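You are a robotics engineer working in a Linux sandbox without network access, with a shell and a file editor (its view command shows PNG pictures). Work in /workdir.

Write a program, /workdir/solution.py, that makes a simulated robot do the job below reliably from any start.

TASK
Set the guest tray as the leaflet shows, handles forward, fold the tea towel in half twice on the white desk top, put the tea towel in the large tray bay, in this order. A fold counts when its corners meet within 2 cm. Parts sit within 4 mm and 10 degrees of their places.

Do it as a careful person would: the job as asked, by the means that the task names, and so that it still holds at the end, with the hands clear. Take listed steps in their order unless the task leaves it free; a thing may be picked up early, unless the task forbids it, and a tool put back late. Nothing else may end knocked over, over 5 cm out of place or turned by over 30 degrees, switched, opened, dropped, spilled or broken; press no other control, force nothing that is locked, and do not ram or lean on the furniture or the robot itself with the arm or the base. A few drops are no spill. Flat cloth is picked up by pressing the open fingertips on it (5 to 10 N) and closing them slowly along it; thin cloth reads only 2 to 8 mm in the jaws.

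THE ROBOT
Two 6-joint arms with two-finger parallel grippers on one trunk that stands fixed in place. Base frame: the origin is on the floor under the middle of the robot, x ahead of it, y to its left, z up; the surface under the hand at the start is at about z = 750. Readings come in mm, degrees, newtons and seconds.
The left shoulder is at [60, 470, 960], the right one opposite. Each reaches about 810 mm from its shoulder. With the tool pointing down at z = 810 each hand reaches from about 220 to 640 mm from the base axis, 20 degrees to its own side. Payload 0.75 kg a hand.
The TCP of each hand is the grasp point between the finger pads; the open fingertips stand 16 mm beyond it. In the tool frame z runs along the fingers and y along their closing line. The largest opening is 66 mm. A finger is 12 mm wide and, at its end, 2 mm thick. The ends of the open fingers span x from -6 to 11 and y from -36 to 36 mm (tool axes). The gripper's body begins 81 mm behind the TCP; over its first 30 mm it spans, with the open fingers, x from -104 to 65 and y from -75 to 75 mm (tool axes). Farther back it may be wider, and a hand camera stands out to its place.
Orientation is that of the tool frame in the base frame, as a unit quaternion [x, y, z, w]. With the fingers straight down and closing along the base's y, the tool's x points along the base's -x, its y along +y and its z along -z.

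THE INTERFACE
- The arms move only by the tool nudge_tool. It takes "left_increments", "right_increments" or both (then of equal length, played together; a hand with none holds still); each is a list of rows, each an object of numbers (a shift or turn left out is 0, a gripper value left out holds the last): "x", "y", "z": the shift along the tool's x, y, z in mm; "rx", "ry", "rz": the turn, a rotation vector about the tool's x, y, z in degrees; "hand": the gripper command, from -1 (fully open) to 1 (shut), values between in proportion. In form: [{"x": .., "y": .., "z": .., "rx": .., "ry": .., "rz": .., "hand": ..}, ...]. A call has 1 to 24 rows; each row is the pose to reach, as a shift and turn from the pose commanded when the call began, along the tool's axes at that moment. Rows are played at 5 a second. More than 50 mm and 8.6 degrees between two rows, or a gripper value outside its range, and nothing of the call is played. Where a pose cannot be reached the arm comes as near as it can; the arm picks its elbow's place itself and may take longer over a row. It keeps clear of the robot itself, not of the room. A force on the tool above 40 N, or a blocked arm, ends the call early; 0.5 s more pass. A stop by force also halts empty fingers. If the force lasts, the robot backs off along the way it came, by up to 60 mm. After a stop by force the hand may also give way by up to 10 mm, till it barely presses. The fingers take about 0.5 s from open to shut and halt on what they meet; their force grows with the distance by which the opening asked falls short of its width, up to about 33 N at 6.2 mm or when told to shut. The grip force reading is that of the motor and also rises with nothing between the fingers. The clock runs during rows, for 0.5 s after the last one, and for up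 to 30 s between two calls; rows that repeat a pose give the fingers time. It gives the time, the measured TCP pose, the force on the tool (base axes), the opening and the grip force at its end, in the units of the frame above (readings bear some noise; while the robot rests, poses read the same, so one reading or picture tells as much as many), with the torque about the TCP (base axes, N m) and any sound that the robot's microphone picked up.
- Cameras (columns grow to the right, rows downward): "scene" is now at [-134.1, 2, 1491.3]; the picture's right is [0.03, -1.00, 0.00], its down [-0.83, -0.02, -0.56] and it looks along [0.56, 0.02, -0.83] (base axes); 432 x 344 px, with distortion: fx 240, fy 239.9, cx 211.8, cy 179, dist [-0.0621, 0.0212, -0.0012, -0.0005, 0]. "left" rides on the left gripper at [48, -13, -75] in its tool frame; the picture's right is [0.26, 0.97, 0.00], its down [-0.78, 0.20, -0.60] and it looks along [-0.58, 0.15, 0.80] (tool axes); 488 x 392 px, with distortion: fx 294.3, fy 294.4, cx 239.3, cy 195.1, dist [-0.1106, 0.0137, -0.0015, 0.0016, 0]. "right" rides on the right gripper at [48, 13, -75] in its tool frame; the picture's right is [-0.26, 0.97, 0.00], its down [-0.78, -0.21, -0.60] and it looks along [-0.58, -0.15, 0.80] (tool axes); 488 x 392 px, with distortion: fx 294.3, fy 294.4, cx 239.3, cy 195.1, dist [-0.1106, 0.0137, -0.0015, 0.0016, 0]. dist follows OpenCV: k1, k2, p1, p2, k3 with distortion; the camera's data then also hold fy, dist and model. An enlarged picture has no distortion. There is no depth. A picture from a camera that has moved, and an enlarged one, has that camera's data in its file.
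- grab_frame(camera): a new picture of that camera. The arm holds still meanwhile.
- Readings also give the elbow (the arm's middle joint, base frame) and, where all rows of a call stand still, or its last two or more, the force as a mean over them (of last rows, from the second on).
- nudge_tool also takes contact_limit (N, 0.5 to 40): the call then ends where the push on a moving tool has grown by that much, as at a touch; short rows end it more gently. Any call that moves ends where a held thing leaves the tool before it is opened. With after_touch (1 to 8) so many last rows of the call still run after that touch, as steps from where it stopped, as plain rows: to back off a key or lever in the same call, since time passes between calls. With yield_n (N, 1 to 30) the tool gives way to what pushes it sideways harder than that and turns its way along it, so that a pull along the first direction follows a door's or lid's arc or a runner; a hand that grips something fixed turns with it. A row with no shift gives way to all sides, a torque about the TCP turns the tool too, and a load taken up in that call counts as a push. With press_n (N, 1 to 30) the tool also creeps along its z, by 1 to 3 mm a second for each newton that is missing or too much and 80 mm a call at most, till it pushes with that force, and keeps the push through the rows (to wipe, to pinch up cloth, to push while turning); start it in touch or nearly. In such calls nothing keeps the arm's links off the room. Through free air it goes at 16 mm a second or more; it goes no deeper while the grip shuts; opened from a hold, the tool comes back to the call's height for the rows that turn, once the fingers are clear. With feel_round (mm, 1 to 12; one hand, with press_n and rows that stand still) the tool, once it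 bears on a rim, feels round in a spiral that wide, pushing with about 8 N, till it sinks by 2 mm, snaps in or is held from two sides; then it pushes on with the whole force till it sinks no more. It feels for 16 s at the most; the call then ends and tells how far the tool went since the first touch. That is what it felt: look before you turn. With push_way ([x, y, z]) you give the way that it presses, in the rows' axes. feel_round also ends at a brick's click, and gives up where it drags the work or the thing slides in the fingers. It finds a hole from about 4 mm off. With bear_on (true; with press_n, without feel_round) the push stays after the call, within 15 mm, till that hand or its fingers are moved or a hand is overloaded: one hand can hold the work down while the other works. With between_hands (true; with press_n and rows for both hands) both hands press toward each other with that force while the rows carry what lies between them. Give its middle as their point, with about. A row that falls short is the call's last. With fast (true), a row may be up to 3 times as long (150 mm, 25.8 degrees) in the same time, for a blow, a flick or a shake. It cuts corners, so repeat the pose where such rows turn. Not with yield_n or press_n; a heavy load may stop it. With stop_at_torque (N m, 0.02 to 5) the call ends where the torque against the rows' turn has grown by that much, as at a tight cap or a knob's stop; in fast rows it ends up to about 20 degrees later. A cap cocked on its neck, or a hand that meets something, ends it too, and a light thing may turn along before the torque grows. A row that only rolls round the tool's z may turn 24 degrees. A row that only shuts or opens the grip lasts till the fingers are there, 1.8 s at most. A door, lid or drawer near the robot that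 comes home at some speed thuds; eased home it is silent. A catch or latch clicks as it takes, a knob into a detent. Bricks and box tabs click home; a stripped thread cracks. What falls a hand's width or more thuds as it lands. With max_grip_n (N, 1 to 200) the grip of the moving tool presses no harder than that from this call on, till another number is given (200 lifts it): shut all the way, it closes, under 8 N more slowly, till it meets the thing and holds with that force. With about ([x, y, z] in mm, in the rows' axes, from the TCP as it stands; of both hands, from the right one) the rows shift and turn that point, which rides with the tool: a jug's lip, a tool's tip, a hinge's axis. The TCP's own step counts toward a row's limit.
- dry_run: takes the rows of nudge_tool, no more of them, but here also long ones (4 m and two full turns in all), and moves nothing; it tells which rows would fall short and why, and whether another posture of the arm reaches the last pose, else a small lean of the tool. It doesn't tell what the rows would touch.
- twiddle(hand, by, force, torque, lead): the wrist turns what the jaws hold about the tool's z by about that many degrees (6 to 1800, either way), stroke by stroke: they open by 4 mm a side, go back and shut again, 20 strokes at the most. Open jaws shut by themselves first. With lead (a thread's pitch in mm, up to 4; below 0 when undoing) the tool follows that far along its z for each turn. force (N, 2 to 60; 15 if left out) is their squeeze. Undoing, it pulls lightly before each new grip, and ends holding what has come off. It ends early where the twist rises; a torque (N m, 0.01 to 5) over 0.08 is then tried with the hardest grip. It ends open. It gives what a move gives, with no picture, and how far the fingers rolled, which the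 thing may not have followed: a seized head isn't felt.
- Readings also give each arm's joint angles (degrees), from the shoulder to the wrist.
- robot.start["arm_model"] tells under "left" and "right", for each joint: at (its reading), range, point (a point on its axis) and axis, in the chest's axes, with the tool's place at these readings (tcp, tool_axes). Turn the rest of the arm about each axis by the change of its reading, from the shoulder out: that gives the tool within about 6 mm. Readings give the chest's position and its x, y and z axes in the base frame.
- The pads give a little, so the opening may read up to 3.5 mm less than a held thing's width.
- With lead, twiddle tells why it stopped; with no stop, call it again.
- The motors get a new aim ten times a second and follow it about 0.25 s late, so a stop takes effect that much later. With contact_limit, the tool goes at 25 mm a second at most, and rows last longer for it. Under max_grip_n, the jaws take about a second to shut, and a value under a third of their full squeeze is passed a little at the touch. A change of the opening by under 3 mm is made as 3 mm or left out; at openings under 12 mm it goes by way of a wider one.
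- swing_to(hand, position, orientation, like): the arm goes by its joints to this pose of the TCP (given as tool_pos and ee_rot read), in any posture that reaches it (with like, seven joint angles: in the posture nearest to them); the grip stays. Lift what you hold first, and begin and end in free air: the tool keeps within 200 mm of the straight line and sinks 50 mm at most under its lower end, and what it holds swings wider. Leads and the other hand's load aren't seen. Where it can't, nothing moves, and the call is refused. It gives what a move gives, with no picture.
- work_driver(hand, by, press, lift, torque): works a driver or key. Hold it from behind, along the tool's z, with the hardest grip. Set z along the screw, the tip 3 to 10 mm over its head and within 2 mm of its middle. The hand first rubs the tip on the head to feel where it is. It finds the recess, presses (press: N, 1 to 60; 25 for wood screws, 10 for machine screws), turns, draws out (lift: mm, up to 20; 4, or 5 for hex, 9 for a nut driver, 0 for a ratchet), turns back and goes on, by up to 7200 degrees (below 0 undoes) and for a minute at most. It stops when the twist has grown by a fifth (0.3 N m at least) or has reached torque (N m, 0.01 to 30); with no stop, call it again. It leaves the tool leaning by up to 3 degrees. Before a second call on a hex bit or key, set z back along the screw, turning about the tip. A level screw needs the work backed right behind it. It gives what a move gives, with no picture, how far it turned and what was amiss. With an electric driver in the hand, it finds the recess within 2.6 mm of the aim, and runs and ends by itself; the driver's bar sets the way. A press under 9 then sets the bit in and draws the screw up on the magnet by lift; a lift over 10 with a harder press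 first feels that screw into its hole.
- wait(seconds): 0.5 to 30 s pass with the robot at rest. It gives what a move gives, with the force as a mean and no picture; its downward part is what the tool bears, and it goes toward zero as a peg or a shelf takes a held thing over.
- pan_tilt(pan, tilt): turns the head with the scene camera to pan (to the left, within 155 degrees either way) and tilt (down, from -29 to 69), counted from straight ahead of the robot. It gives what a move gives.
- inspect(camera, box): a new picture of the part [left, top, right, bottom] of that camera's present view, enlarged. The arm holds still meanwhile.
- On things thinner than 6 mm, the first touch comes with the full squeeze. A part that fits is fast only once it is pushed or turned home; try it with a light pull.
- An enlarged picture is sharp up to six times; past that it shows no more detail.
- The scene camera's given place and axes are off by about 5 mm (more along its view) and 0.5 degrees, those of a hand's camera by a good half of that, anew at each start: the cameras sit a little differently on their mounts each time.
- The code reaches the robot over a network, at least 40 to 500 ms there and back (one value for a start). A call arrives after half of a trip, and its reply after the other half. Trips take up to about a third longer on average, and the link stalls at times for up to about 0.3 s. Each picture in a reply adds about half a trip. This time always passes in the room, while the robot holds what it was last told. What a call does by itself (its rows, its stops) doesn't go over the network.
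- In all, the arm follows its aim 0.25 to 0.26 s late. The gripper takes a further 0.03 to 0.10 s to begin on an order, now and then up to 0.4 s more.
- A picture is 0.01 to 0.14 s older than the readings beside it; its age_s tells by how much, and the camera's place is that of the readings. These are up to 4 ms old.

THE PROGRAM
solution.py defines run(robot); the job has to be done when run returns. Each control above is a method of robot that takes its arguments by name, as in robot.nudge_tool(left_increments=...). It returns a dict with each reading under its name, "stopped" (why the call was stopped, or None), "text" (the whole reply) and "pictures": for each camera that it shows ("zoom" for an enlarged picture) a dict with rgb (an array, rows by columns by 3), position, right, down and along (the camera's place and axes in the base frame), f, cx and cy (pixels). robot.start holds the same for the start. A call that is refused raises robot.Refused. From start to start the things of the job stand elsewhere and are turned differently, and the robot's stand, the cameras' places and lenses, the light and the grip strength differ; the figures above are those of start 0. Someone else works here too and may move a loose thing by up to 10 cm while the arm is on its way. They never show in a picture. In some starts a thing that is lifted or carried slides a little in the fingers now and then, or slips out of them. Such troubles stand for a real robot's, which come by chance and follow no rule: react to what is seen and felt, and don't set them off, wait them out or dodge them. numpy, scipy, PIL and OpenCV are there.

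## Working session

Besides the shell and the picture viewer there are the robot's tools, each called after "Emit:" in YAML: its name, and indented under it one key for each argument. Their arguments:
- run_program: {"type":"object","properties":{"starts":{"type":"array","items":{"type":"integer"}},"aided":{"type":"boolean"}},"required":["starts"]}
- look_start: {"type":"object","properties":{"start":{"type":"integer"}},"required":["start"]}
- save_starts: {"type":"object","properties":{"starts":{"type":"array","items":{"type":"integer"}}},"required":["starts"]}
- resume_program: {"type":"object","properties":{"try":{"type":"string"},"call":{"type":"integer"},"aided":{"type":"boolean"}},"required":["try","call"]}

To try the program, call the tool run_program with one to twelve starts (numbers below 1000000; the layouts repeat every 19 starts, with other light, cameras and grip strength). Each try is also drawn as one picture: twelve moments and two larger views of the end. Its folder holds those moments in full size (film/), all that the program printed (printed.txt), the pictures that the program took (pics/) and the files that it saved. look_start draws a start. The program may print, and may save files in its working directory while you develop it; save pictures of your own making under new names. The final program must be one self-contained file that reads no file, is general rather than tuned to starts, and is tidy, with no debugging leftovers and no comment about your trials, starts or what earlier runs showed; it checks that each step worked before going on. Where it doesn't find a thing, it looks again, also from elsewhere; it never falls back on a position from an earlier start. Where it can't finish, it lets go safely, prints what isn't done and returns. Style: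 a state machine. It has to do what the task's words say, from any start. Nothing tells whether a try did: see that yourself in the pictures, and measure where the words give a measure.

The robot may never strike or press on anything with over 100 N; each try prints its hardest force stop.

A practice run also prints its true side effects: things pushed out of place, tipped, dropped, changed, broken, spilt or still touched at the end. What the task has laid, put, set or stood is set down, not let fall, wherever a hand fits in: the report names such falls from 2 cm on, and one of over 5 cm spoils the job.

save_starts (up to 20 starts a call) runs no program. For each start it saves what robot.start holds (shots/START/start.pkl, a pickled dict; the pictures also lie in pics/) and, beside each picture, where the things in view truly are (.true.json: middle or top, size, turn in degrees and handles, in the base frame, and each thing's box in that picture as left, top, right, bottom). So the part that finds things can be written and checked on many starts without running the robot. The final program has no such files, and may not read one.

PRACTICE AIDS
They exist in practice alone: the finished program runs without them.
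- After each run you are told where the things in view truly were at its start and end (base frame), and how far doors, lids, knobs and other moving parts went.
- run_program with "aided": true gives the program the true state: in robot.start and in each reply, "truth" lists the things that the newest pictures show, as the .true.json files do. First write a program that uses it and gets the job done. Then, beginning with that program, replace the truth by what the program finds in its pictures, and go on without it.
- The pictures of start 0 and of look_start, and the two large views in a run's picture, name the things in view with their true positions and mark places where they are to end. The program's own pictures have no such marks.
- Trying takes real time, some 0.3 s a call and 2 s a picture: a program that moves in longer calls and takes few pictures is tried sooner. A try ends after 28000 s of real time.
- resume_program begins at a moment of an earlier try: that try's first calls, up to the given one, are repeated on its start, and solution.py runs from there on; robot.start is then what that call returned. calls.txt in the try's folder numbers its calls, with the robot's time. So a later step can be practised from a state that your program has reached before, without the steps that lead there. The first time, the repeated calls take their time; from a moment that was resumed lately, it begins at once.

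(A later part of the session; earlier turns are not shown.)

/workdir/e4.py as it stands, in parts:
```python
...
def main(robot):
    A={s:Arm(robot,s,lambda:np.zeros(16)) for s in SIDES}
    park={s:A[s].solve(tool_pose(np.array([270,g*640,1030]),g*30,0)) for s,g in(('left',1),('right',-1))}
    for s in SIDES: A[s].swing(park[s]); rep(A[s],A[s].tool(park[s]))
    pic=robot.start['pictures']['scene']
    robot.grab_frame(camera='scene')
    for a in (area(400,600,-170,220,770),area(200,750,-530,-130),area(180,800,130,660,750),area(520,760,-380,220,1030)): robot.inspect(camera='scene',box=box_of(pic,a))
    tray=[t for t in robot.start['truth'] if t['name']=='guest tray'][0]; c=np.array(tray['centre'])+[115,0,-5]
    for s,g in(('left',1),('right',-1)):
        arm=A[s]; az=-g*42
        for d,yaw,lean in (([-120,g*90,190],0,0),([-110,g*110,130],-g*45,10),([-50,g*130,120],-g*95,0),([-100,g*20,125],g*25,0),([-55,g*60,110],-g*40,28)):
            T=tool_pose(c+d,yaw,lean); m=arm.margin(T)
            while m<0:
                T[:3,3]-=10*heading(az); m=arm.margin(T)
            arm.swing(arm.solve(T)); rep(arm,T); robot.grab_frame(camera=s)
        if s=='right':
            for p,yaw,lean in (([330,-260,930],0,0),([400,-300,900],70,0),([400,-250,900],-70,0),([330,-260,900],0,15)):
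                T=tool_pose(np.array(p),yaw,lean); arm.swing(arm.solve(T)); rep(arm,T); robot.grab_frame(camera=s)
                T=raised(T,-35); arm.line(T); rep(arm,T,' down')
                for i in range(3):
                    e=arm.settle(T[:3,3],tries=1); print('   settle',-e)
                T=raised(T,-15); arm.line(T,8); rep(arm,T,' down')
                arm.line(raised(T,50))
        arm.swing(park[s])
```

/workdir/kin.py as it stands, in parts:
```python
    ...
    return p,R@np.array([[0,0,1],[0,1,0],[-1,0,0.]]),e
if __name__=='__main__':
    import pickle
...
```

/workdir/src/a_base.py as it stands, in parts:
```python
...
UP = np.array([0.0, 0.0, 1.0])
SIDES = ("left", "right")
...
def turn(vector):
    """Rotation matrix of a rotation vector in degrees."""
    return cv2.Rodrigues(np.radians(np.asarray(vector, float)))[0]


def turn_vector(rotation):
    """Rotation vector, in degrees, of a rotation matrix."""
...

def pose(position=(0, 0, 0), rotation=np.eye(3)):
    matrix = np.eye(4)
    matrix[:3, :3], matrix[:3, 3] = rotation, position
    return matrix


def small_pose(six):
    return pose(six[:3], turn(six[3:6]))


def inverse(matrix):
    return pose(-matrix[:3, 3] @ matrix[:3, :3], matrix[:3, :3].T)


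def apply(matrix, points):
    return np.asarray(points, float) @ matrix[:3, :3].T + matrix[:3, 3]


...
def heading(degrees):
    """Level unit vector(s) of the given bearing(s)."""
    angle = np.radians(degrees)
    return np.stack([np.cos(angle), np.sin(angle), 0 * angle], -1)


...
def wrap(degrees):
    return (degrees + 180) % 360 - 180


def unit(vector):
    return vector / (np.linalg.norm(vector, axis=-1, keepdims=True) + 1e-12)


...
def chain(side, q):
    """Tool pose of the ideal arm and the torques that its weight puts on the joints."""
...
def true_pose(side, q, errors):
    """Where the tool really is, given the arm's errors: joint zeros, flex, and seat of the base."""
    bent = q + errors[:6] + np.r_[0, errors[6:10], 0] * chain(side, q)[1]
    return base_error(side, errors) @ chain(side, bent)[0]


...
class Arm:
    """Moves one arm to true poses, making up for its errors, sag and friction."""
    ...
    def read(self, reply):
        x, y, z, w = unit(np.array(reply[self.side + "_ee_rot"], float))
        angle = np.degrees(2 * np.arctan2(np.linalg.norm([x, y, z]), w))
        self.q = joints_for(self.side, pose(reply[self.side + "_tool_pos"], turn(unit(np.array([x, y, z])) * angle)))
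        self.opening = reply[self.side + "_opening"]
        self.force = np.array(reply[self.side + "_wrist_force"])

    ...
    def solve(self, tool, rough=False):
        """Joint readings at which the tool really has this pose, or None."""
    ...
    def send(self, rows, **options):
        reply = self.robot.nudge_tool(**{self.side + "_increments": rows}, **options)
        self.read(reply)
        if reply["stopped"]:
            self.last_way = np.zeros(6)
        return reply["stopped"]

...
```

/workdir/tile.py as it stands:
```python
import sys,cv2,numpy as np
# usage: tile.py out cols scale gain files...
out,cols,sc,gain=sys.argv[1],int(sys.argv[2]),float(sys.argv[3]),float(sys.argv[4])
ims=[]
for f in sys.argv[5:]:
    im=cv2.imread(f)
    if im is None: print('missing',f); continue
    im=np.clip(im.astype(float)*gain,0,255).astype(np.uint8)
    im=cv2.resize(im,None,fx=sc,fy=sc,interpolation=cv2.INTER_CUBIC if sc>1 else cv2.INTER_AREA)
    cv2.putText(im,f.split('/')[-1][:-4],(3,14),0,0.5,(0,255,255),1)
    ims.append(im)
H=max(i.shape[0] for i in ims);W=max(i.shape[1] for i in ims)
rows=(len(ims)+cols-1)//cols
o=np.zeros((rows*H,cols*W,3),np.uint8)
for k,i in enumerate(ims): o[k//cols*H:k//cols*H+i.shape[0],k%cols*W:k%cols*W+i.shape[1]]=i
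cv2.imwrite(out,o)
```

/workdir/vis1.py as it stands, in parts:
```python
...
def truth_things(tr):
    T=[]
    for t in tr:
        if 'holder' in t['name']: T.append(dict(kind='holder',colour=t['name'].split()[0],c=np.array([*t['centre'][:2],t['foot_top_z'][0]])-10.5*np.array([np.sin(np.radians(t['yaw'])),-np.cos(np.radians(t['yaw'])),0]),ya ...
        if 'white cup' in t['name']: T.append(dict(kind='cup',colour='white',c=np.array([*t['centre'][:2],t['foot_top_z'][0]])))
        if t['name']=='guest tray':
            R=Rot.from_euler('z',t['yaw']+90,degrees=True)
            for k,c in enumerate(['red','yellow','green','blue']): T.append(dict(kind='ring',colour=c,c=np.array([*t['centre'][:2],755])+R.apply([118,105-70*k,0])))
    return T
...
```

```bash
cd /workdir; ls runs/007_start1/pics/*.png | head -30 | xargs -n1 basename | tr '\n' ' '; python3 tile.py v/a.png 4 1.0 1.3 runs/007_start?/pics/005_zoom.png runs/007_start[19]/pics/007_zoom.png
```

```text
000_left.png 000_right.png 000_scene.png 004_scene.png 005_zoom.png 006_zoom.png 007_zoom.png 008_zoom.png 011_left.png 013_left.png 016_left.png 019_left.png 021_left.png 028_right.png 031_right.png 033_right.png 036_right.png 038_right.png 041_right.png 049_right.png 057_right.png 064_right.png 
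```

View /workdir/v/a.png

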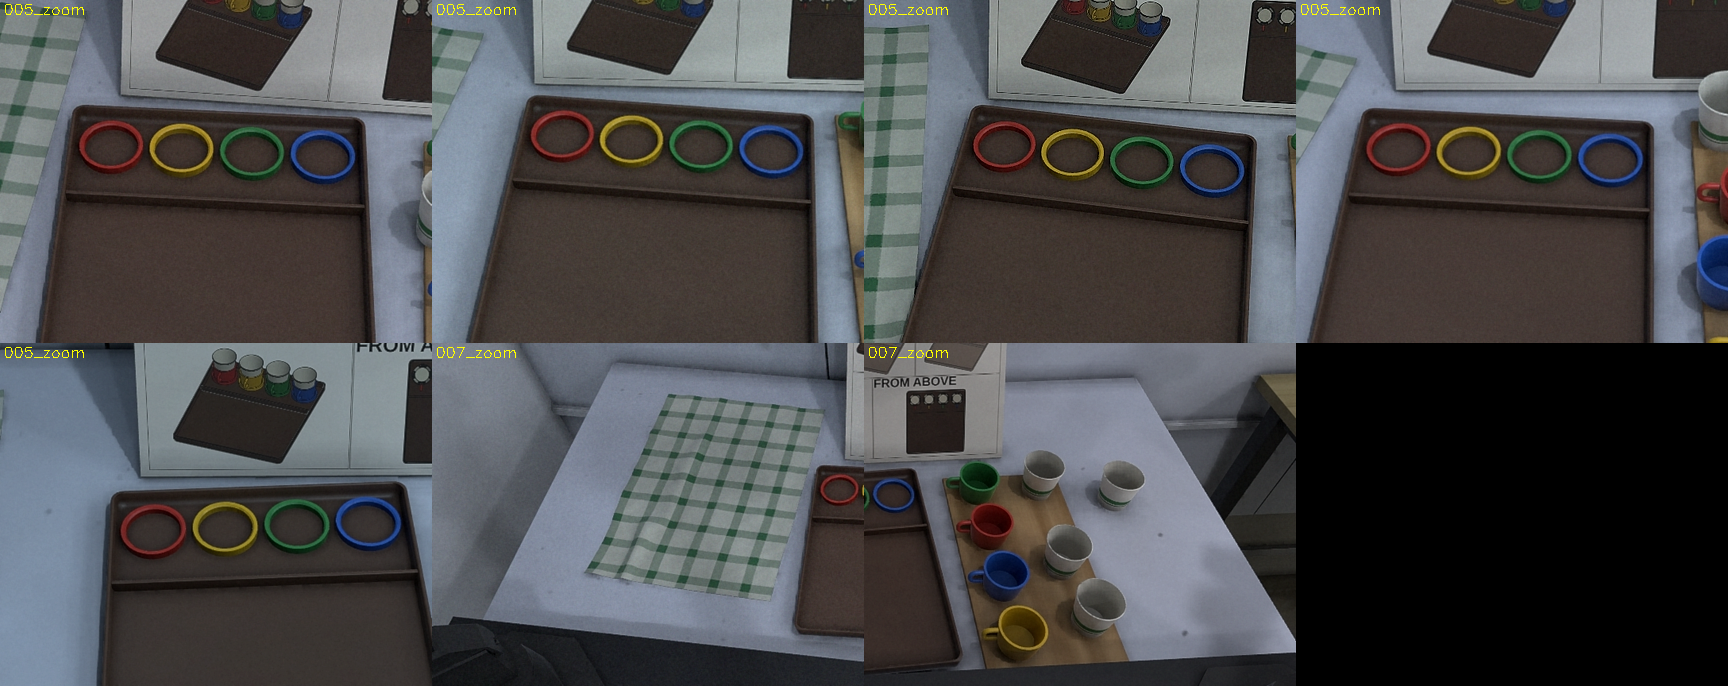

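```bash
cd /workdir; python3 tile.py v/a.png 4 1.0 1.4 $(ls runs/007_start1/pics/*_left.png | tail -n +2) $(ls runs/007_start1/pics/*_right.png | tail -n 7)
```

```text
(no output)
```

View /workdir/v/a.png

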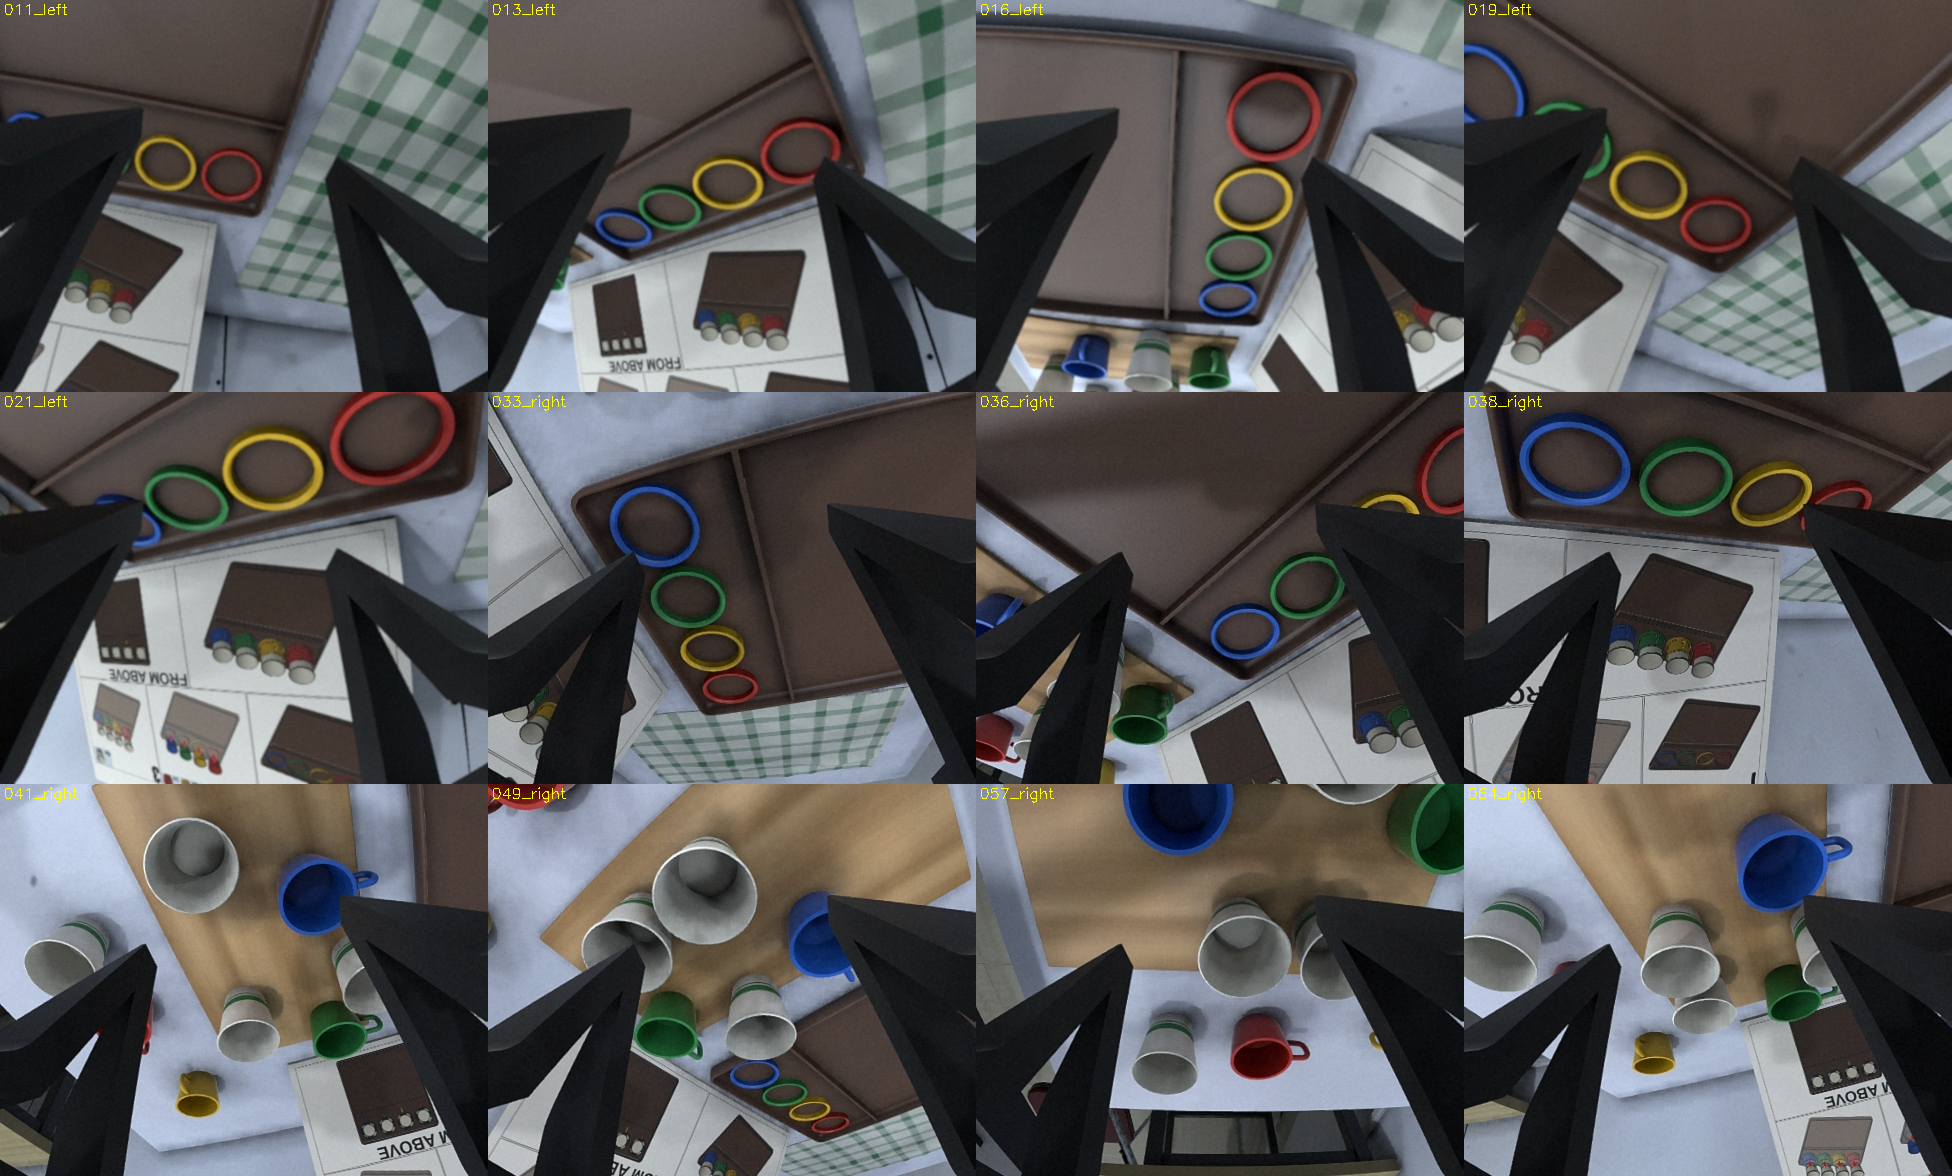

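```bash
cd /workdir; cat > src/b_vision.py <<'E'


# ---------------------------------------------------------------- pictures

class Picture:
    """An image with its lens; `camera` is the best known pose of the camera that took it."""

    def __init__(self, name, data, arm=None):
        self.name = name
        self.rgb = cv2.GaussianBlur(data["rgb"].astype(np.float32), (0, 0), 0.7)
        self.light = cv2.GaussianBlur(self.rgb.mean(2), (0, 0), 4) + 15
        self.clear = np.ones(self.light.shape, np.float32)
        u, _, v = np.linalg.svd(np.array([data["right"], data["down"], data["along"]], float).T)
        self.given = self.camera = pose(data["position"], u @ v)
        self.focal = np.array([data["f"], data.get("fy", data["f"])])
        self.centre = np.array([data["cx"], data["cy"]])
        self.distortion = np.array(data.get("dist", np.zeros(5)), float)
        if arm:
            self.q, self.opening = arm.q, arm.opening
            self.given = inverse(chain(name, arm.q)[0]) @ self.given

    def project(self, points):
        """Pixels of points that are given in the camera's frame."""
        depth = np.maximum(points[..., 2], 1.0)
        x, y = points[..., 0] / depth, points[..., 1] / depth
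        r = np.minimum(x * x + y * y, 2.5)
        k1, k2, p1, p2, k3 = self.distortion
        gain = 1 + r * (k1 + r * (k2 + r * k3))
        bent = x * gain + 2 * p1 * x * y + p2 * (r + 2 * x * x), y * gain + p1 * (r + 2 * y * y) + 2 * p2 * x * y
        return np.stack(bent, -1) * self.focal + self.centre

    def pixels(self, points):
        return self.project(apply(inverse(self.camera), points))

    def shows(self, pixels):
        return sample(self.clear, pixels) > 0.99

    def plan(self, z, low, high, step):
        """The picture laid on the level z: grid points, their colours, and which of them it shows."""
        x, y = np.meshgrid(*(np.arange(a, b, step) for a, b in zip(low[:2], high[:2])), indexing="ij")
        points = np.stack([x, y, np.full_like(x, z, float)], -1)
        pixels = self.pixels(points)
        return points, sample(self.rgb, pixels), self.shows(pixels)


def sample(image, pixels):
    flat = pixels.reshape(-1, 2).astype(np.float32)
    padded = np.vstack([flat, np.zeros((1024 - len(flat) % 1024, 2), np.float32)]).reshape(-1, 1024, 2)
    values = cv2.remap(image, padded, None, cv2.INTER_LINEAR, borderMode=cv2.BORDER_CONSTANT)
    return values.reshape(-1, *image.shape[2:])[:len(flat)].reshape(pixels.shape[:-1] + image.shape[2:])


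def tint(rgb, colour):
    """How strongly pixels have one of the four colours: about 0 for none, 1 for fully."""
    r, g, b = np.moveaxis(rgb, -1, 0)
    excess = {"red": r - np.maximum(g, b) - abs(g - b), "yellow": np.minimum(r, g) - b - abs(r - g),
              "green": g - np.maximum(r, b), "blue": b - np.maximum(r, g)}[colour]
    return np.clip(excess / (r + g + b + 20) / 0.16 - 0.25, 0, 1)


# ------------------------------------------------------------------ things

COLOURS = ("red", "yellow", "green", "blue")
HUES = {"red": (1, -.5, -.5), "yellow": (.5, .5, -1), "green": (-.6, 1, -.4), "blue": (-.7, -.3, 1),
        "grey": (1 / 3, 1 / 3, 1 / 3), "any": (0, 0, 0), "ridge": (0, 0, 0)}
SIZES = {"ring": (8.4, 31.1, 31.1), "holder": (40.0, 24.0, 29.7), "cup": (60.0, 21.4, 29.0)}  # height, radii
# Circles that show as edges: radius, height, how the wall must face the camera, contrast, its sign.
CIRCLES = {
    "ring": [(31.1, 8.4, (-1, -.03), "own", -1), (31.1, 0, (.05, 1), "own", -1),
             (26.6, 0, (-1, -.05), "own", 1), (26.6, 6.6, (.05, .7), "own", 1)],
    "holder": [(29.7, 40, (-2, -.02), "own", -1), (29.7, 40, (.15, 2), "grey", -1),
               (26.4, 40, (-2, 2), "grey", 1), (24.0, 0, (.1, 2), "own", -1)],
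    "cup": [(28.8, 60, (-2, 2), "ridge", 1),
            (24.8, 26.6, (.2, 2), "green", 1), (23.8, 19.2, (.2, 2), "green", -1)],
}
HANDLE = np.array([(35, 32), (39, 32), (43, 31), (46.5, 28), (47.5, 24), (47, 19), (44, 14), (39, 11)], float)
# A finger's corners in the tool frame, y counted from its inner face; and pairs of them that bound it in view.
FINGER = np.array([(7.18, 0, 16), (-1.77, -.06, 15.86), (-14.23, 3.32, -20), (7.88, 2.46, 16.19),
                   (14.44, 14.99, -15), (-28, 7, -60), (22, 33, -60), (22, 0, -60)], float)
FINGER_EDGES = ((0, 1), (1, 2), (3, 4))


class Thing:
    """A ring, holder or cup; `slots` are its foot's place and its tilt in the filter."""

    def __init__(self, kind, colour, slots):
        self.kind, self.colour, self.slots = kind, colour, slots
        self.height, self.foot_radius, self.top_radius = SIZES[kind]
        self.found = False
        self.handle_votes = np.zeros(180)

    def __str__(self):
        return f"{self.colour} {self.kind}"

    def handle(self):
        """Bearing of the handle, by the votes of the pictures so far."""
        votes = np.convolve(np.tile(self.handle_votes, 3), np.ones(3), "same")[180:360]
        near = np.argmax(votes) + np.arange(-6, 7)
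        weights = np.maximum(votes[near % 180] - votes.max() / 3, 0) + 1e-9
        return wrap(2 * near @ weights / weights.sum())


class Edges:
    """Points on a body's visible edges: where they should show, and where they are found."""

    def __init__(self, picture, body, view, points, along, outward, contrasts, signs):
        pixels = picture.project(apply(view, points))
        tangents = unit(picture.project(apply(view, points + .1 * along)) - pixels)
        normals = tangents[:, ::-1] * [1, -1]
        normals *= np.sign(((picture.project(apply(view, points + .1 * outward)) - pixels) * normals).sum(1))[:, None]
        keep = apply(view, points)[:, 2] > 20
        keep &= (pixels > 4).all(1) & (pixels < np.array(picture.light.shape[::-1]) - 5).all(1)
        if body:
            keep &= picture.shows(pixels)
        self.picture, self.body = picture, body
        self.points, self.pixels, self.normals = points[keep], pixels[keep], normals[keep]
        self.ridge = (np.array(contrasts) == "ridge")[keep]
        self.hues = (np.array([HUES[name] for name in contrasts]).reshape(-1, 3) * np.c_[signs])[keep]
        self.gap = np.where(self.ridge, max(1.6, picture.focal[0] / np.linalg.norm(view[:3, 3])), 1.0)[:, None]

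    def response(self, pixels):
        """How well the picture has these edges at the given pixels (..., n, 2)."""
        outside, middle, inside = (sample(self.picture.rgb, pixels + k * self.gap * self.normals) for k in (1, 0, -1))
        ridge = (2 * middle - outside - inside).mean(-1)
        strength = np.where(self.ridge, ridge, ((outside - inside) * self.hues).sum(-1))
        return strength / np.maximum(sample(self.picture.light, pixels), 15) * (outside.any(-1) & inside.any(-1))

    def scores(self, shifts):
        return np.tanh(self.response(self.pixels + shifts[:, None]) / .25).sum(1)

    def search(self, reach):
        """Find each edge within `reach` pixels across it."""
        offsets = np.arange(-reach, reach + .01, .5)
        found = self.response(self.pixels + offsets[:, None, None] * self.normals)
        peak = (found[1:-1] >= found[:-2]) & (found[1:-1] >= found[2:])
        best = np.argmax(found[1:-1] * peak * np.exp(-.5 * (offsets[1:-1, None] / reach) ** 2), 0)
        each = np.arange(len(best))
        before, top, after = (found[best + k, each] for k in range(3))
        self.offsets = offsets[best + 1] + np.clip(.25 * (before - after) / np.minimum(before - 2 * top + after, -1e-6), -1, 1)
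        self.found = self.pixels + self.offsets[:, None] * self.normals
        self.weights = np.where(peak[best, each] & (top > .04), np.minimum(top / .15, 1), 0)

    def support(self):
        return np.mean((self.weights > 0) & (abs(self.offsets) < 1.2))


def square_of_shifts(reach, step):
    line = np.arange(-reach, reach + .1, step)
    return np.stack(np.meshgrid(line, line), -1).reshape(-1, 2)


# ------------------------------------------------------------------- world

ARM_SPREAD = [3] * 6 + [.1] * 4 + [6] * 3 + [.7] * 3
MOUNT_SPREAD = [2.5, 2.5, 3.5, .3, .3, .3]
SCENE_SPREAD = [5, 5, 10, .5, .5, .5]
JITTER_SPREAD = [.3, .3, .3, .08, .08, .08]


class World:
    """One Kalman filter over the errors of arms and cameras and the places of all things."""

    def __init__(self):
        self.spread = np.zeros(0)
        self.jitter = self.claim(JITTER_SPREAD)
        self.mount = {"scene": self.claim(SCENE_SPREAD), **{side: self.claim(MOUNT_SPREAD) for side in SIDES}}
        self.arm = {side: self.claim(ARM_SPREAD) for side in SIDES}
        self.rings, self.holders, self.cups = (
            [Thing(kind, colour if kind != "cup" else "white", self.claim([30] * 5)) for colour in COLOURS]
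            for kind in ("ring", "holder", "cup"))
        self.things = self.rings + self.holders + self.cups
        self.x, self.covariance = np.zeros(len(self.spread)), np.diag(self.spread ** 2)

    def claim(self, spread):
        self.spread = np.r_[self.spread, spread]
        return np.arange(len(self.spread) - len(spread), len(self.spread))

    def reset(self, slots, value, spread):
        self.x[slots] = value
        self.covariance[slots] = self.covariance[:, slots] = 0
        self.covariance[slots, slots] = np.square(spread)

    def put(self, thing, foot, across, height, tilt=0.0, lean=(0, 0)):
        """Start a thing afresh at `foot`, doubting its place, height and tilt by so much."""
        self.reset(thing.slots, np.r_[foot, lean], [across, across, height, tilt + .02, tilt + .02])
        thing.found = True

    def loosen(self, thing, across):
        self.covariance[thing.slots[:2], thing.slots[:2]] += across ** 2

    def pose(self, thing, x=None):
        return small_pose(np.r_[(self.x if x is None else x)[thing.slots], 0])

    def foot(self, thing):
        return self.x[thing.slots[:3]].copy()

    def top(self, thing):
        return apply(self.pose(thing), thing.height * UP)

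    def frames(self, picture, x):
        """Poses of the tool that bears the camera (if any) and of the camera."""
        mounted = picture.given @ small_pose(x[self.mount[picture.name]])
        if picture.name == "scene":
            return None, mounted @ small_pose(x[self.jitter] / 8)
        tool = true_pose(picture.name, picture.q, x[self.arm[picture.name]]) @ small_pose(x[self.jitter])
        return tool, tool @ mounted

    def aim(self, picture):
        """Give a picture the present estimate of its camera, and blank out the fingers in it."""
        tool, picture.camera = self.frames(picture, self.x)
        if tool is not None:
            mask = np.zeros(picture.light.shape, np.uint8)
            for side in (1, -1):
                corners = (FINGER + [0, picture.opening / 2, 0]) * [1, side, 1]
                outline = np.vstack([corners + (corners[0] - corners) * t for t in (0, .3, .6)])
                cv2.fillConvexPoly(mask, cv2.convexHull(picture.pixels(apply(tool, outline)).astype(np.int32)), 1)
            picture.clear = 1 - cv2.dilate(mask, np.ones((11, 11), np.uint8)).astype(np.float32)

    def overlaps(self, points, eye, thing, behind=False):
        """Which points the thing hides from the eye (with `behind`, also those that it backs)."""
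        levels = np.linspace(0, 1, 7)
        centres = apply(self.pose(thing), np.outer(levels * thing.height, UP))
        share = (centres[:, 2] - points[..., 2:]) / (eye[2] - points[..., 2:])
        crossing = points[..., None, :2] + share[..., None] * (eye - points)[..., None, :2]
        radii = thing.foot_radius + (thing.top_radius - thing.foot_radius) * levels + 1.5
        return ((np.linalg.norm(crossing - centres[:, :2], axis=-1) < radii) & (behind | (share > 0))).any(-1)

    def hidden(self, points, eye, but):
        hidden = np.zeros(points.shape[:-1], bool)
        for other in self.holders + self.cups:
            if other.found and other is not but:
                hidden |= self.overlaps(points, eye, other)
        return hidden

    def edges(self, picture, thing, x, frames, count=48):
        """The edges of a thing (of the fingers, for None) as they should show with the estimate x."""
        tool, camera = frames
        parts = []
        if thing is None:
            view = inverse(camera) @ tool
            for side in (1, -1):
                corners = (FINGER + [0, picture.opening / 2, 0]) * [1, side, 1]
                for a, b in FINGER_EDGES:
                    parts += [(point, corners[b] - corners[a], point - corners[:5].mean(0), "grey", 1)
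                              for point in np.linspace(corners[a], corners[b], 8)[1:-1]]
        else:
            body = self.pose(thing, x)
            view, outward = inverse(camera) @ body, heading((np.arange(count) + .5) * 360 / count)
            walls = outward - UP * (thing.top_radius - thing.foot_radius) / thing.height * .8
            for radius, height, (least, most), contrast, sign in CIRCLES[thing.kind]:
                points = radius * outward + height * UP
                facing = (unit(inverse(view)[:3, 3] - points) * walls).sum(1)
                seen = (least < facing) & (facing < most) & ~self.hidden(apply(body, points), camera[:3, 3], thing)
                parts += [(point, (-out[1], out[0], 0), out, thing.colour if contrast == "own" else contrast, sign)
                          for point, out in zip(points[seen], outward[seen])]
        vectors = (np.array([part[k] for part in parts], float).reshape(-1, 3) for k in range(3))
        return Edges(picture, thing, view, *vectors, [part[3] for part in parts], [part[4] for part in parts])

    def misfit(self, picture, edges, x):
        tool, camera = self.frames(picture, x)
        view = inverse(camera)
        points = np.vstack([apply(view @ (self.pose(e.body, x) if e.body else tool), e.points) for e in edges])
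        return ((picture.project(points) - np.vstack([e.found for e in edges]))
                * np.vstack([e.normals for e in edges])).sum(1)

    def fit(self, picture, bodies, x, reaches):
        """Fit the estimate to the edges in a picture; gives it, its information, and the last edges."""
        prior = information = np.linalg.inv(self.covariance)
        for reach in reaches:
            frames = self.frames(picture, x)
            edges = [e for e in (self.edges(picture, body, x, frames) for body in bodies) if len(e.points) >= 12]
            if not edges:
                break
            for e in edges:
                e.search(reach)
            slots = np.concatenate([self.jitter, self.mount[picture.name], self.arm.get(picture.name, []),
                                    *(e.body.slots for e in edges if e.body)]).astype(int)
            misfit = self.misfit(picture, edges, x)
            slopes = np.zeros((len(misfit), len(x)))
            for slot in slots:
                slopes[:, slot] = (self.misfit(picture, edges, x + .01 * (np.arange(len(x)) == slot)) - misfit) / .01
            trust, step = np.concatenate([e.weights for e in edges]) ** 2, np.zeros(len(x))
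            for _ in range(4):
                weights = trust / (1 + ((misfit + slopes @ step) / (reach / 4)) ** 2)
                information = prior + slopes.T @ (slopes * weights[:, None])
                step = np.linalg.solve(information, prior @ (self.x - x) - slopes.T @ (weights * misfit))
            x = x + step
        return x, information, edges

    def swivel(self, picture, things, reach):
        """A first estimate for a picture whose camera may look `reach` pixels aside."""
        shifts, best = square_of_shifts(reach, 2), (-1, self.x)
        tool, camera = self.frames(picture, self.x)
        for roll in (-5, 0, 5) if reach > 20 else (0,):
            rolled = camera @ pose(rotation=turn([0, 0, roll]))
            scores = sum(self.edges(picture, thing, self.x, (tool, rolled), 20).scores(shifts) for thing in things)
            if scores.max() > best[0]:
                across, down = np.degrees(shifts[np.argmax(scores)] / picture.focal / 1.1)
                change = rolled @ pose(rotation=turn([down, -across, 0])) @ inverse(camera)
                local, x = inverse(tool) @ change @ tool, self.x.copy()
                x[self.jitter] = np.r_[local[:3, 3], turn_vector(local)]
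                best = scores.max(), x
        return best[1]

    def slide(self, picture, thing, reach):
        """Shift a thing on its level to where the picture shows it best; gives that fit, 0 to 1."""
        edges = self.edges(picture, thing, self.x, self.frames(picture, self.x), 32)
        if len(edges.points) < 10:
            return 0.0
        top = self.top(thing)
        slopes = picture.pixels(top + np.eye(3)[:2]) - picture.pixels(top)
        shifts = square_of_shifts(reach, max(reach / 24, 1 / abs(slopes).max()))
        scores = edges.scores(shifts @ slopes)
        self.x[thing.slots[:2]] += shifts[np.argmax(scores)]
        return scores.max() / len(edges.points)

    def learn(self, picture, things=None, doubt=0):
        """Update the filter with a picture; gives the things that it confirms, and those that it misses."""
        things = [thing for thing in things or self.things if thing.found]
        self.reset(self.jitter, 0, JITTER_SPREAD)
        self.aim(picture)
        fingers = [] if picture.name == "scene" else [None]
        x = self.swivel(picture, things, doubt) if doubt else self.x
        x, _, edges = self.fit(picture, things + fingers, x, (9, 6, 4, 3, 2) if doubt else (6, 4, 2))
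        missed = [e.body for e in edges if e.body and e.support() < 0.5]
        seen = [e.body for e in edges if e.body and e.body not in missed]
        if seen:
            self.x, information, _ = self.fit(picture, seen + fingers, x, (2,))
            self.covariance = np.linalg.inv(information)
            self.aim(picture)
        for thing in seen:
            if thing.kind == "holder":
                self.vote_on_handle(picture, thing)
        return seen, missed

    def vote_on_handle(self, picture, holder):
        loops = heading(np.arange(0, 360, 2))[:, None] * HANDLE[:, :1] + UP * HANDLE[:, 1:]
        points, eye = apply(self.pose(holder), loops), picture.camera[:3, 3]
        pixels = picture.pixels(points)
        telling = picture.shows(pixels) & ~self.hidden(points, eye, holder) & ~self.overlaps(points, eye, holder, True)
        holder.handle_votes += ((tint(sample(picture.rgb, pixels), holder.colour) - .4) * telling).sum(1)

    def candidates(self, picture, thing, low, high, level, count):
        """Likely feet of things like this one within a box, by matching their top from above."""
        points, rgb, shown = picture.plan(level + thing.height, low, high, 1.5)
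        radius = np.linalg.norm(square_of_shifts(39, 1.5), axis=1).reshape(53, 53)

        def band(inner, outer):
            inside = (inner <= radius) & (radius < outer)
            return inside / inside.sum()

        if thing.kind == "cup":
            feature = np.log(rgb.min(-1) + 20)
            feature = np.clip(feature - cv2.GaussianBlur(feature, (0, 0), 1.5), -.02, .06) * shown
            kernel = band(27.6, 29.6) - band(24, 26.5)
        elif thing.kind == "holder":
            feature, kernel = tint(rgb, thing.colour), band(0, 29) - band(31, 37)
        else:
            feature, kernel = tint(rgb, thing.colour), band(26.5, 31) - band(0, 22)
        match = cv2.filter2D(feature, -1, kernel, borderType=cv2.BORDER_CONSTANT)
        peaks = (match >= cv2.dilate(match, np.ones((15, 15), np.uint8))) & (match > 0) & shown
        return (points[peaks] - thing.height * UP)[np.argsort(-match[peaks])[:count]]

    def spot(self, picture, thing, low, high, level, height_doubt):
        """Look for a thing within a box of a picture; says whether it is there."""
        self.aim(picture)
        others = [self.foot(other) for other in self.things
                  if other.found and other is not thing and other.kind == thing.kind]
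        rated = [(0.0, None)]
        for foot in self.candidates(picture, thing, low, high, level, 10 if thing.kind == "cup" else 3):
            if all(np.linalg.norm((foot - other)[:2]) > 45 for other in others):
                self.put(thing, foot, 5, height_doubt)
                rated.append((self.slide(picture, thing, 6), self.foot(thing)))
        score, foot = max(rated, key=lambda pair: pair[0])
        self.last_score = score
        thing.found = False
        if score > 0.3:
            self.put(thing, foot, 20, height_doubt)
            thing.handle_votes[:] = 0
        return thing.found
E
cat > off1.py <<'E'
import pickle,sys,time
exec(open('src/a_base.py').read()); exec(open('src/b_vision.py').read())
np.set_printoptions(linewidth=220,suppress=True,precision=1)
def truth(tr):
    T={}; n=0
    for t in tr:
        if 'holder' in t['name']: T[t['name'].replace(' cup','')]=(np.array([*t['centre'][:2],t['foot_top_z'][0]])-10.5*heading(t['yaw']-90),wrap(t['yaw']-90))
        if 'white cup' in t['name']: T[f'cup{n}']=(np.array([*t['centre'][:2],t['foot_top_z'][0]]),0); n+=1
        if t['name']=='guest tray':
            for k,c in enumerate(COLOURS): T[c+' ring']=(np.array([*t['centre'][:2],755])+turn([0,0,t['yaw']+90])@[115.4,104.1-69.4*k,0],0)
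    return T
def draw(W,pic,fn,sc=2):
    im=cv2.resize(np.clip(pic.rgb[:,:,::-1]*1.5,0,255).astype(np.uint8),None,fx=sc,fy=sc,interpolation=cv2.INTER_CUBIC)
    im[cv2.resize(pic.clear,None,fx=sc,fy=sc)<.5,0]+=60
    fr=W.frames(pic,W.x)
    for t in [t for t in W.things if t.found]+([None] if fr[0] is not None else []):
        e=W.edges(pic,t,W.x,fr); P=list(e.pixels)
        if t and t.kind=='holder': P+=list(pic.pixels(apply(W.pose(t),heading(t.handle())*HANDLE[:,:1]+UP*HANDLE[:,1:])))
        for u in P: cv2.circle(im,tuple(np.round(((u+.5)*sc-.5)*8).clip(-1e5,1e5).astype(int).tolist()),8,(255,0,255),-1,cv2.LINE_AA,3)
    cv2.imwrite(fn,im)
def report(W,T):
    E=[];H=[]
    for t in W.things:
        if not t.found: E.append([99,99,99]); continue
        c=[v for k,v in T.items() if k==str(t) or (t.kind=='cup' and k.startswith('cup'))]; v=min(c,key=lambda v:np.linalg.norm(v[0]-W.foot(t)))
        E.append(W.foot(t)-v[0])
        if t.kind=='holder': H.append(wrap(t.handle()-v[1]))
    E=np.array(E); m=np.median(E,0); return f'off {m} dev {np.linalg.norm((E-m)[:,:2],axis=1)} z {E[4:,2]} handles {np.array(H)}'
if __name__=='__main__':
  for s in map(int,sys.argv[1:]):
    LOG=pickle.load(open(f'runs/007_start{s}/log.pkl','rb')); W=World()
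    class R: start=LOG[0][2]
    A={side:Arm(R,side,None) for side in SIDES}; nz=0; n={k:0 for k in SIDES}; t0=time.time()
    for name,k,r in LOG[1:]:
        if name=='nudge_tool':
            for a in A.values(): a.read(r)
        if r.get('truth') and name=='grab_frame' and k['camera']=='scene': T=truth(r['truth'])
        if name=='inspect':
            pic=Picture('scene',r['pictures']['zoom']); nz+=1; sc=[]
            if nz==1:
                for t in W.rings: W.spot(pic,t,(350,-250),(650,300),755,.1); sc.append(W.last_score)
            elif nz==2:
                for t in W.holders+W.cups: W.spot(pic,t,(180,-560),(790,-110),753,3); sc.append(W.last_score)
            else: continue
            seen,missed=W.learn(pic); print(s,'scores',np.round(np.array(sc)*100),'missed',[str(m) for m in missed]); draw(W,pic,f'v/z{s}_{nz}.png')
            if nz==2: print('  ',report(W,T))
        if name=='grab_frame' and k['camera']!='scene':
            c=k['camera']; pic=Picture(c,r['pictures'][c],A[c]); x0=W.x.copy(); W.reset(W.jitter,0,JITTER_SPREAD); c0=W.frames(pic,W.x)[0]
            seen,missed=W.learn(pic,doubt=[56,24,12][min(n[c],2)]); n[c]+=1; d=inverse(c0)@W.frames(pic,W.x)[0]
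            print('    ',c,len(seen),[str(m) for m in missed],'jump',d[:3,3],turn_vector(d),'jit',np.round(W.x[W.jitter]/JITTER_SPREAD,1)); draw(W,pic,f'v/h{s}_{c}{n[c]}.png',1)
    print('  ',report(W,T),round(time.time()-t0,1))
    for c in SIDES: print('  ',c,W.x[W.arm[c]],W.x[W.mount[c]])
E
python3 off1.py 0 1
```

```text
0 scores [92. 92. 85. 97.] missed []
0 scores [85. 86. 74. 92. 56. 49. 48. 46.] missed []
   off [ 4.6  3.3 -2.6] dev [ 2.5  2.2  2.   1.9  1.3  0.8  2.5  0.3  1.5  1.8 95.8  1.7] z [-3.  -2.9 -3.5 -2.7 -3.5 -2.5 -4.1 -2.3] handles [-90.   -3.3  -1.1  -4.5]
     left 2 [] jump [-7.9 10.6 -0.7] [-2.7 -1.3  2.5] jit [-0.  0. -0. -0.  0.  0.]
     left 6 [] jump [-0.6 -2.1  0.2] [ 0.2  0.2 -0.4] jit [-0.  -0.   0.1  0.1 -0.  -0.1]
     left 8 ['white cup'] jump [-1.9 -1.2 -0.4] [-0.1 -0.  -0.4] jit [ 0.   0.6  0.1 -0.1 -0.1 -0.3]
     left 4 [] jump [ 1.7 -0.7  0.5] [-0. -0. -0.] jit [ 0.5 -0.4 -0.1 -0.   0.1  0.7]
     left 3 [] jump [-0.1  0.5  0.6] [-0.1  0.   0. ] jit [ 0.1  0.3  0.4 -0.   0.   0.1]
     right 7 ['white cup'] jump [-2.6 -5.6 -1.8] [ 1.6  2.6 -1.4] jit [-0.   0.  -0.   0.   0.1 -0. ]
     right 5 ['white cup'] jump [0.4 0.4 0.6] [-0.2  0.2  0.2] jit [ 0.   0.1  0.2 -0.2 -0.   0.3]
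     right 5 [] jump [-0.2  0.  -0.2] [ 0.1 -0.1 -0. ] jit [ 0.  -0.1 -0.1  0.1 -0.1 -0. ]
     right 7 [] jump [ 0.9 -1.6  1. ] [0.1 0.  0.1] jit [-0.8 -0.9  0.2  0.3  0.1  0.6]
     right 3 [] jump [ 0.1  0.3 -0.3] [-0.  -0.  -0.1] jit [-0.   0.2 -0.2  0.   0.  -0.3]
     right 8 [] jump [ 2.7 -1.1  2.4] [-0.1 -0.1 -0.3] jit [ 1.5 -0.9  0.3  0.1  0.4  0.3]
     right 11 [] jump [ 0.5  0.7 -0.1] [ 0. -0.  0.] jit [ 0.3  0.6 -0.1  0.  -0.3 -0.1]
     right 6 [] jump [-0.5 -0.3 -0. ] [-0. -0.  0.] jit [-1.3 -0.  -0.  -0.2 -0.1  0.4]
     right 6 [] jump [ 0.9 -0.6  0. ] [-0.   0.1  0. ] jit [ 1.3 -0.7  0.1 -0.3  0.5  0. ]
   off [-1.8  0.9 -0.3] dev [ 2.2  2.   2.   2.   0.2  0.5  0.1  0.3  0.6  0.6 93.5  0.7] z [ -0.1  -0.5  -0.1  -0.4  -0.8  -0.7 -19.   -0.4] handles [-1.7 -3.3 -1.  -1.7] 7.2
   left [-1.2 -0.1 -0.1  2.5  1.5  0.2 -0.  -0.  -0.   0.   4.9  4.  -0.8  0.4  0.2 -0.1] [-3.   1.7  3.8 -0.1  0.  -0.1]
   right [-0.4  0.6 -0.3  1.1  3.6 -1.9 -0.  -0.2  0.  -0.   5.3  1.  -1.2  0.2 -0.  -0.1] [ 1.6 -1.  -1.1 -0.1 -0.2  0.2]
1 scores [92. 93. 85. 96.] missed []
1 scores [77. 80. 67. 90. 66. 69. 56. 52.] missed []
   off [  1.5 -10.4  -1.3] dev [ 3.1  3.   2.9  2.9  3.7  1.9  2.3  0.3  0.3 69.1  2.4  1.5] z [ 2.   1.  -3.  -2.7 -3.6 -2.9 -2.5 -2.7] handles [ -3.6 147.  -90.   -3.8]
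     left 2 [] jump [ 0.4 -7.2 -0.6] [ 0.6 -0.8 -0.3] jit [ 0. -0.  0. -0. -0. -0.]
     left 4 [] jump [-0.4  0.5  0.8] [-0.4  0.1  0. ] jit [ 0.1  0.1  0.1 -0.1  0.1 -0. ]
     left 8 ['white cup'] jump [-0.4  0.2 -0.4] [ 0.1  0.  -0.4] jit [ 0.1  0.4  0.   0.1  0.  -0.4]
     left 4 [] jump [-1.2 -0.5 -1.1] [0.1 0.  0.1] jit [ 0.2 -0.5 -0.2  0.3  0.1  0.4]
     left 4 [] jump [-0.   0.2  0.5] [-0.1 -0.   0. ] jit [ 0.1  0.   0.3 -0.1  0.1  0.2]
     right 6 [] jump [ 0.8 -1.1 -1.5] [-3.   0.1  1.5] jit [ 0.  -0.   0.  -0.1 -0.   0. ]
     right 5 [] jump [-0.2 -0.6 -0.3] [ 0.2 -0.  -0.1] jit [-0.  -0.2 -0.1  0.2  0.2 -0.2]
     right 4 [] jump [ 0.2 -0.4  0.9] [0.1 0.1 0. ] jit [ 0.4 -0.6  0.3  0.   0.3  0. ]
     right 7 [] jump [ 1.8 -0.9  0.1] [ 0.  -0.1  0.2] jit [ 0.3 -0.1 -0.   0.2 -0.3  0.3]
     right 4 [] jump [-0.6 -0.8  0.7] [ 0.1  0.1 -0. ] jit [-0.3 -0.4  0.5  0.1  0.2 -0.3]
     right 7 [] jump [ 0.4 -0.6  0.8] [-0.1  0.  -0.1] jit [ 0.1 -0.4  0.2 -0.3  0.3  0.2]
     right 10 ['white cup'] jump [-0.  -0.2  0.2] [-0.2 -0.1 -0. ] jit [ 0.8 -0.5 -0.1 -0.5 -0.4 -0.1]
     right 5 ['white cup'] jump [ 0.3  0.3 -0. ] [-0.  -0.1  0.1] jit [ 0.5  1.2  0.1 -0.3 -0.4  0.2]
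     right 6 ['white cup'] jump [ 0.3 -0.4 -0.1] [ 0.  0. -0.] jit [ 0.4 -0.7 -0.2 -0.1 -0.  -0.3]
   off [ 2.1 -4.9 -0.3] dev [ 2.4  2.4  2.5  2.7  0.6  2.5  0.1  0.4  0.5 86.2  0.8  0.6] z [ -0.1  -0.7  -0.2  -0.6  -1.1 -18.7  -1.6  -0.5] handles [ -4.5 147.   -6.   -2.5] 6.7
   left [-0.2 -0.3  0.1  0.1 -0.7 -0.9 -0.  -0.  -0.   0.   0.7 -2.2 -0.7  0.4 -0.  -0. ] [ 0.4 -0.1  2.6  0.2 -0.1 -0. ]
   right [-0.6  0.2  0.4  2.  -2.2  1.  -0.  -0.1 -0.   0.  -6.  -6.3  0.2 -0.  -0.3 -0.1] [-1.8 -0.7  2.6  0.4  0.3  0.1]
```

```bash
cd /workdir; python3 tile.py v/a.png 2 1.0 1.0 v/z0_2.png v/z1_2.png;  python3 tile.py v/b.png 2 1.7 1.0 v/h1_right6.png v/h1_right7.png v/h0_right8.png v/h0_right9.png
```

```text
(no output)
```

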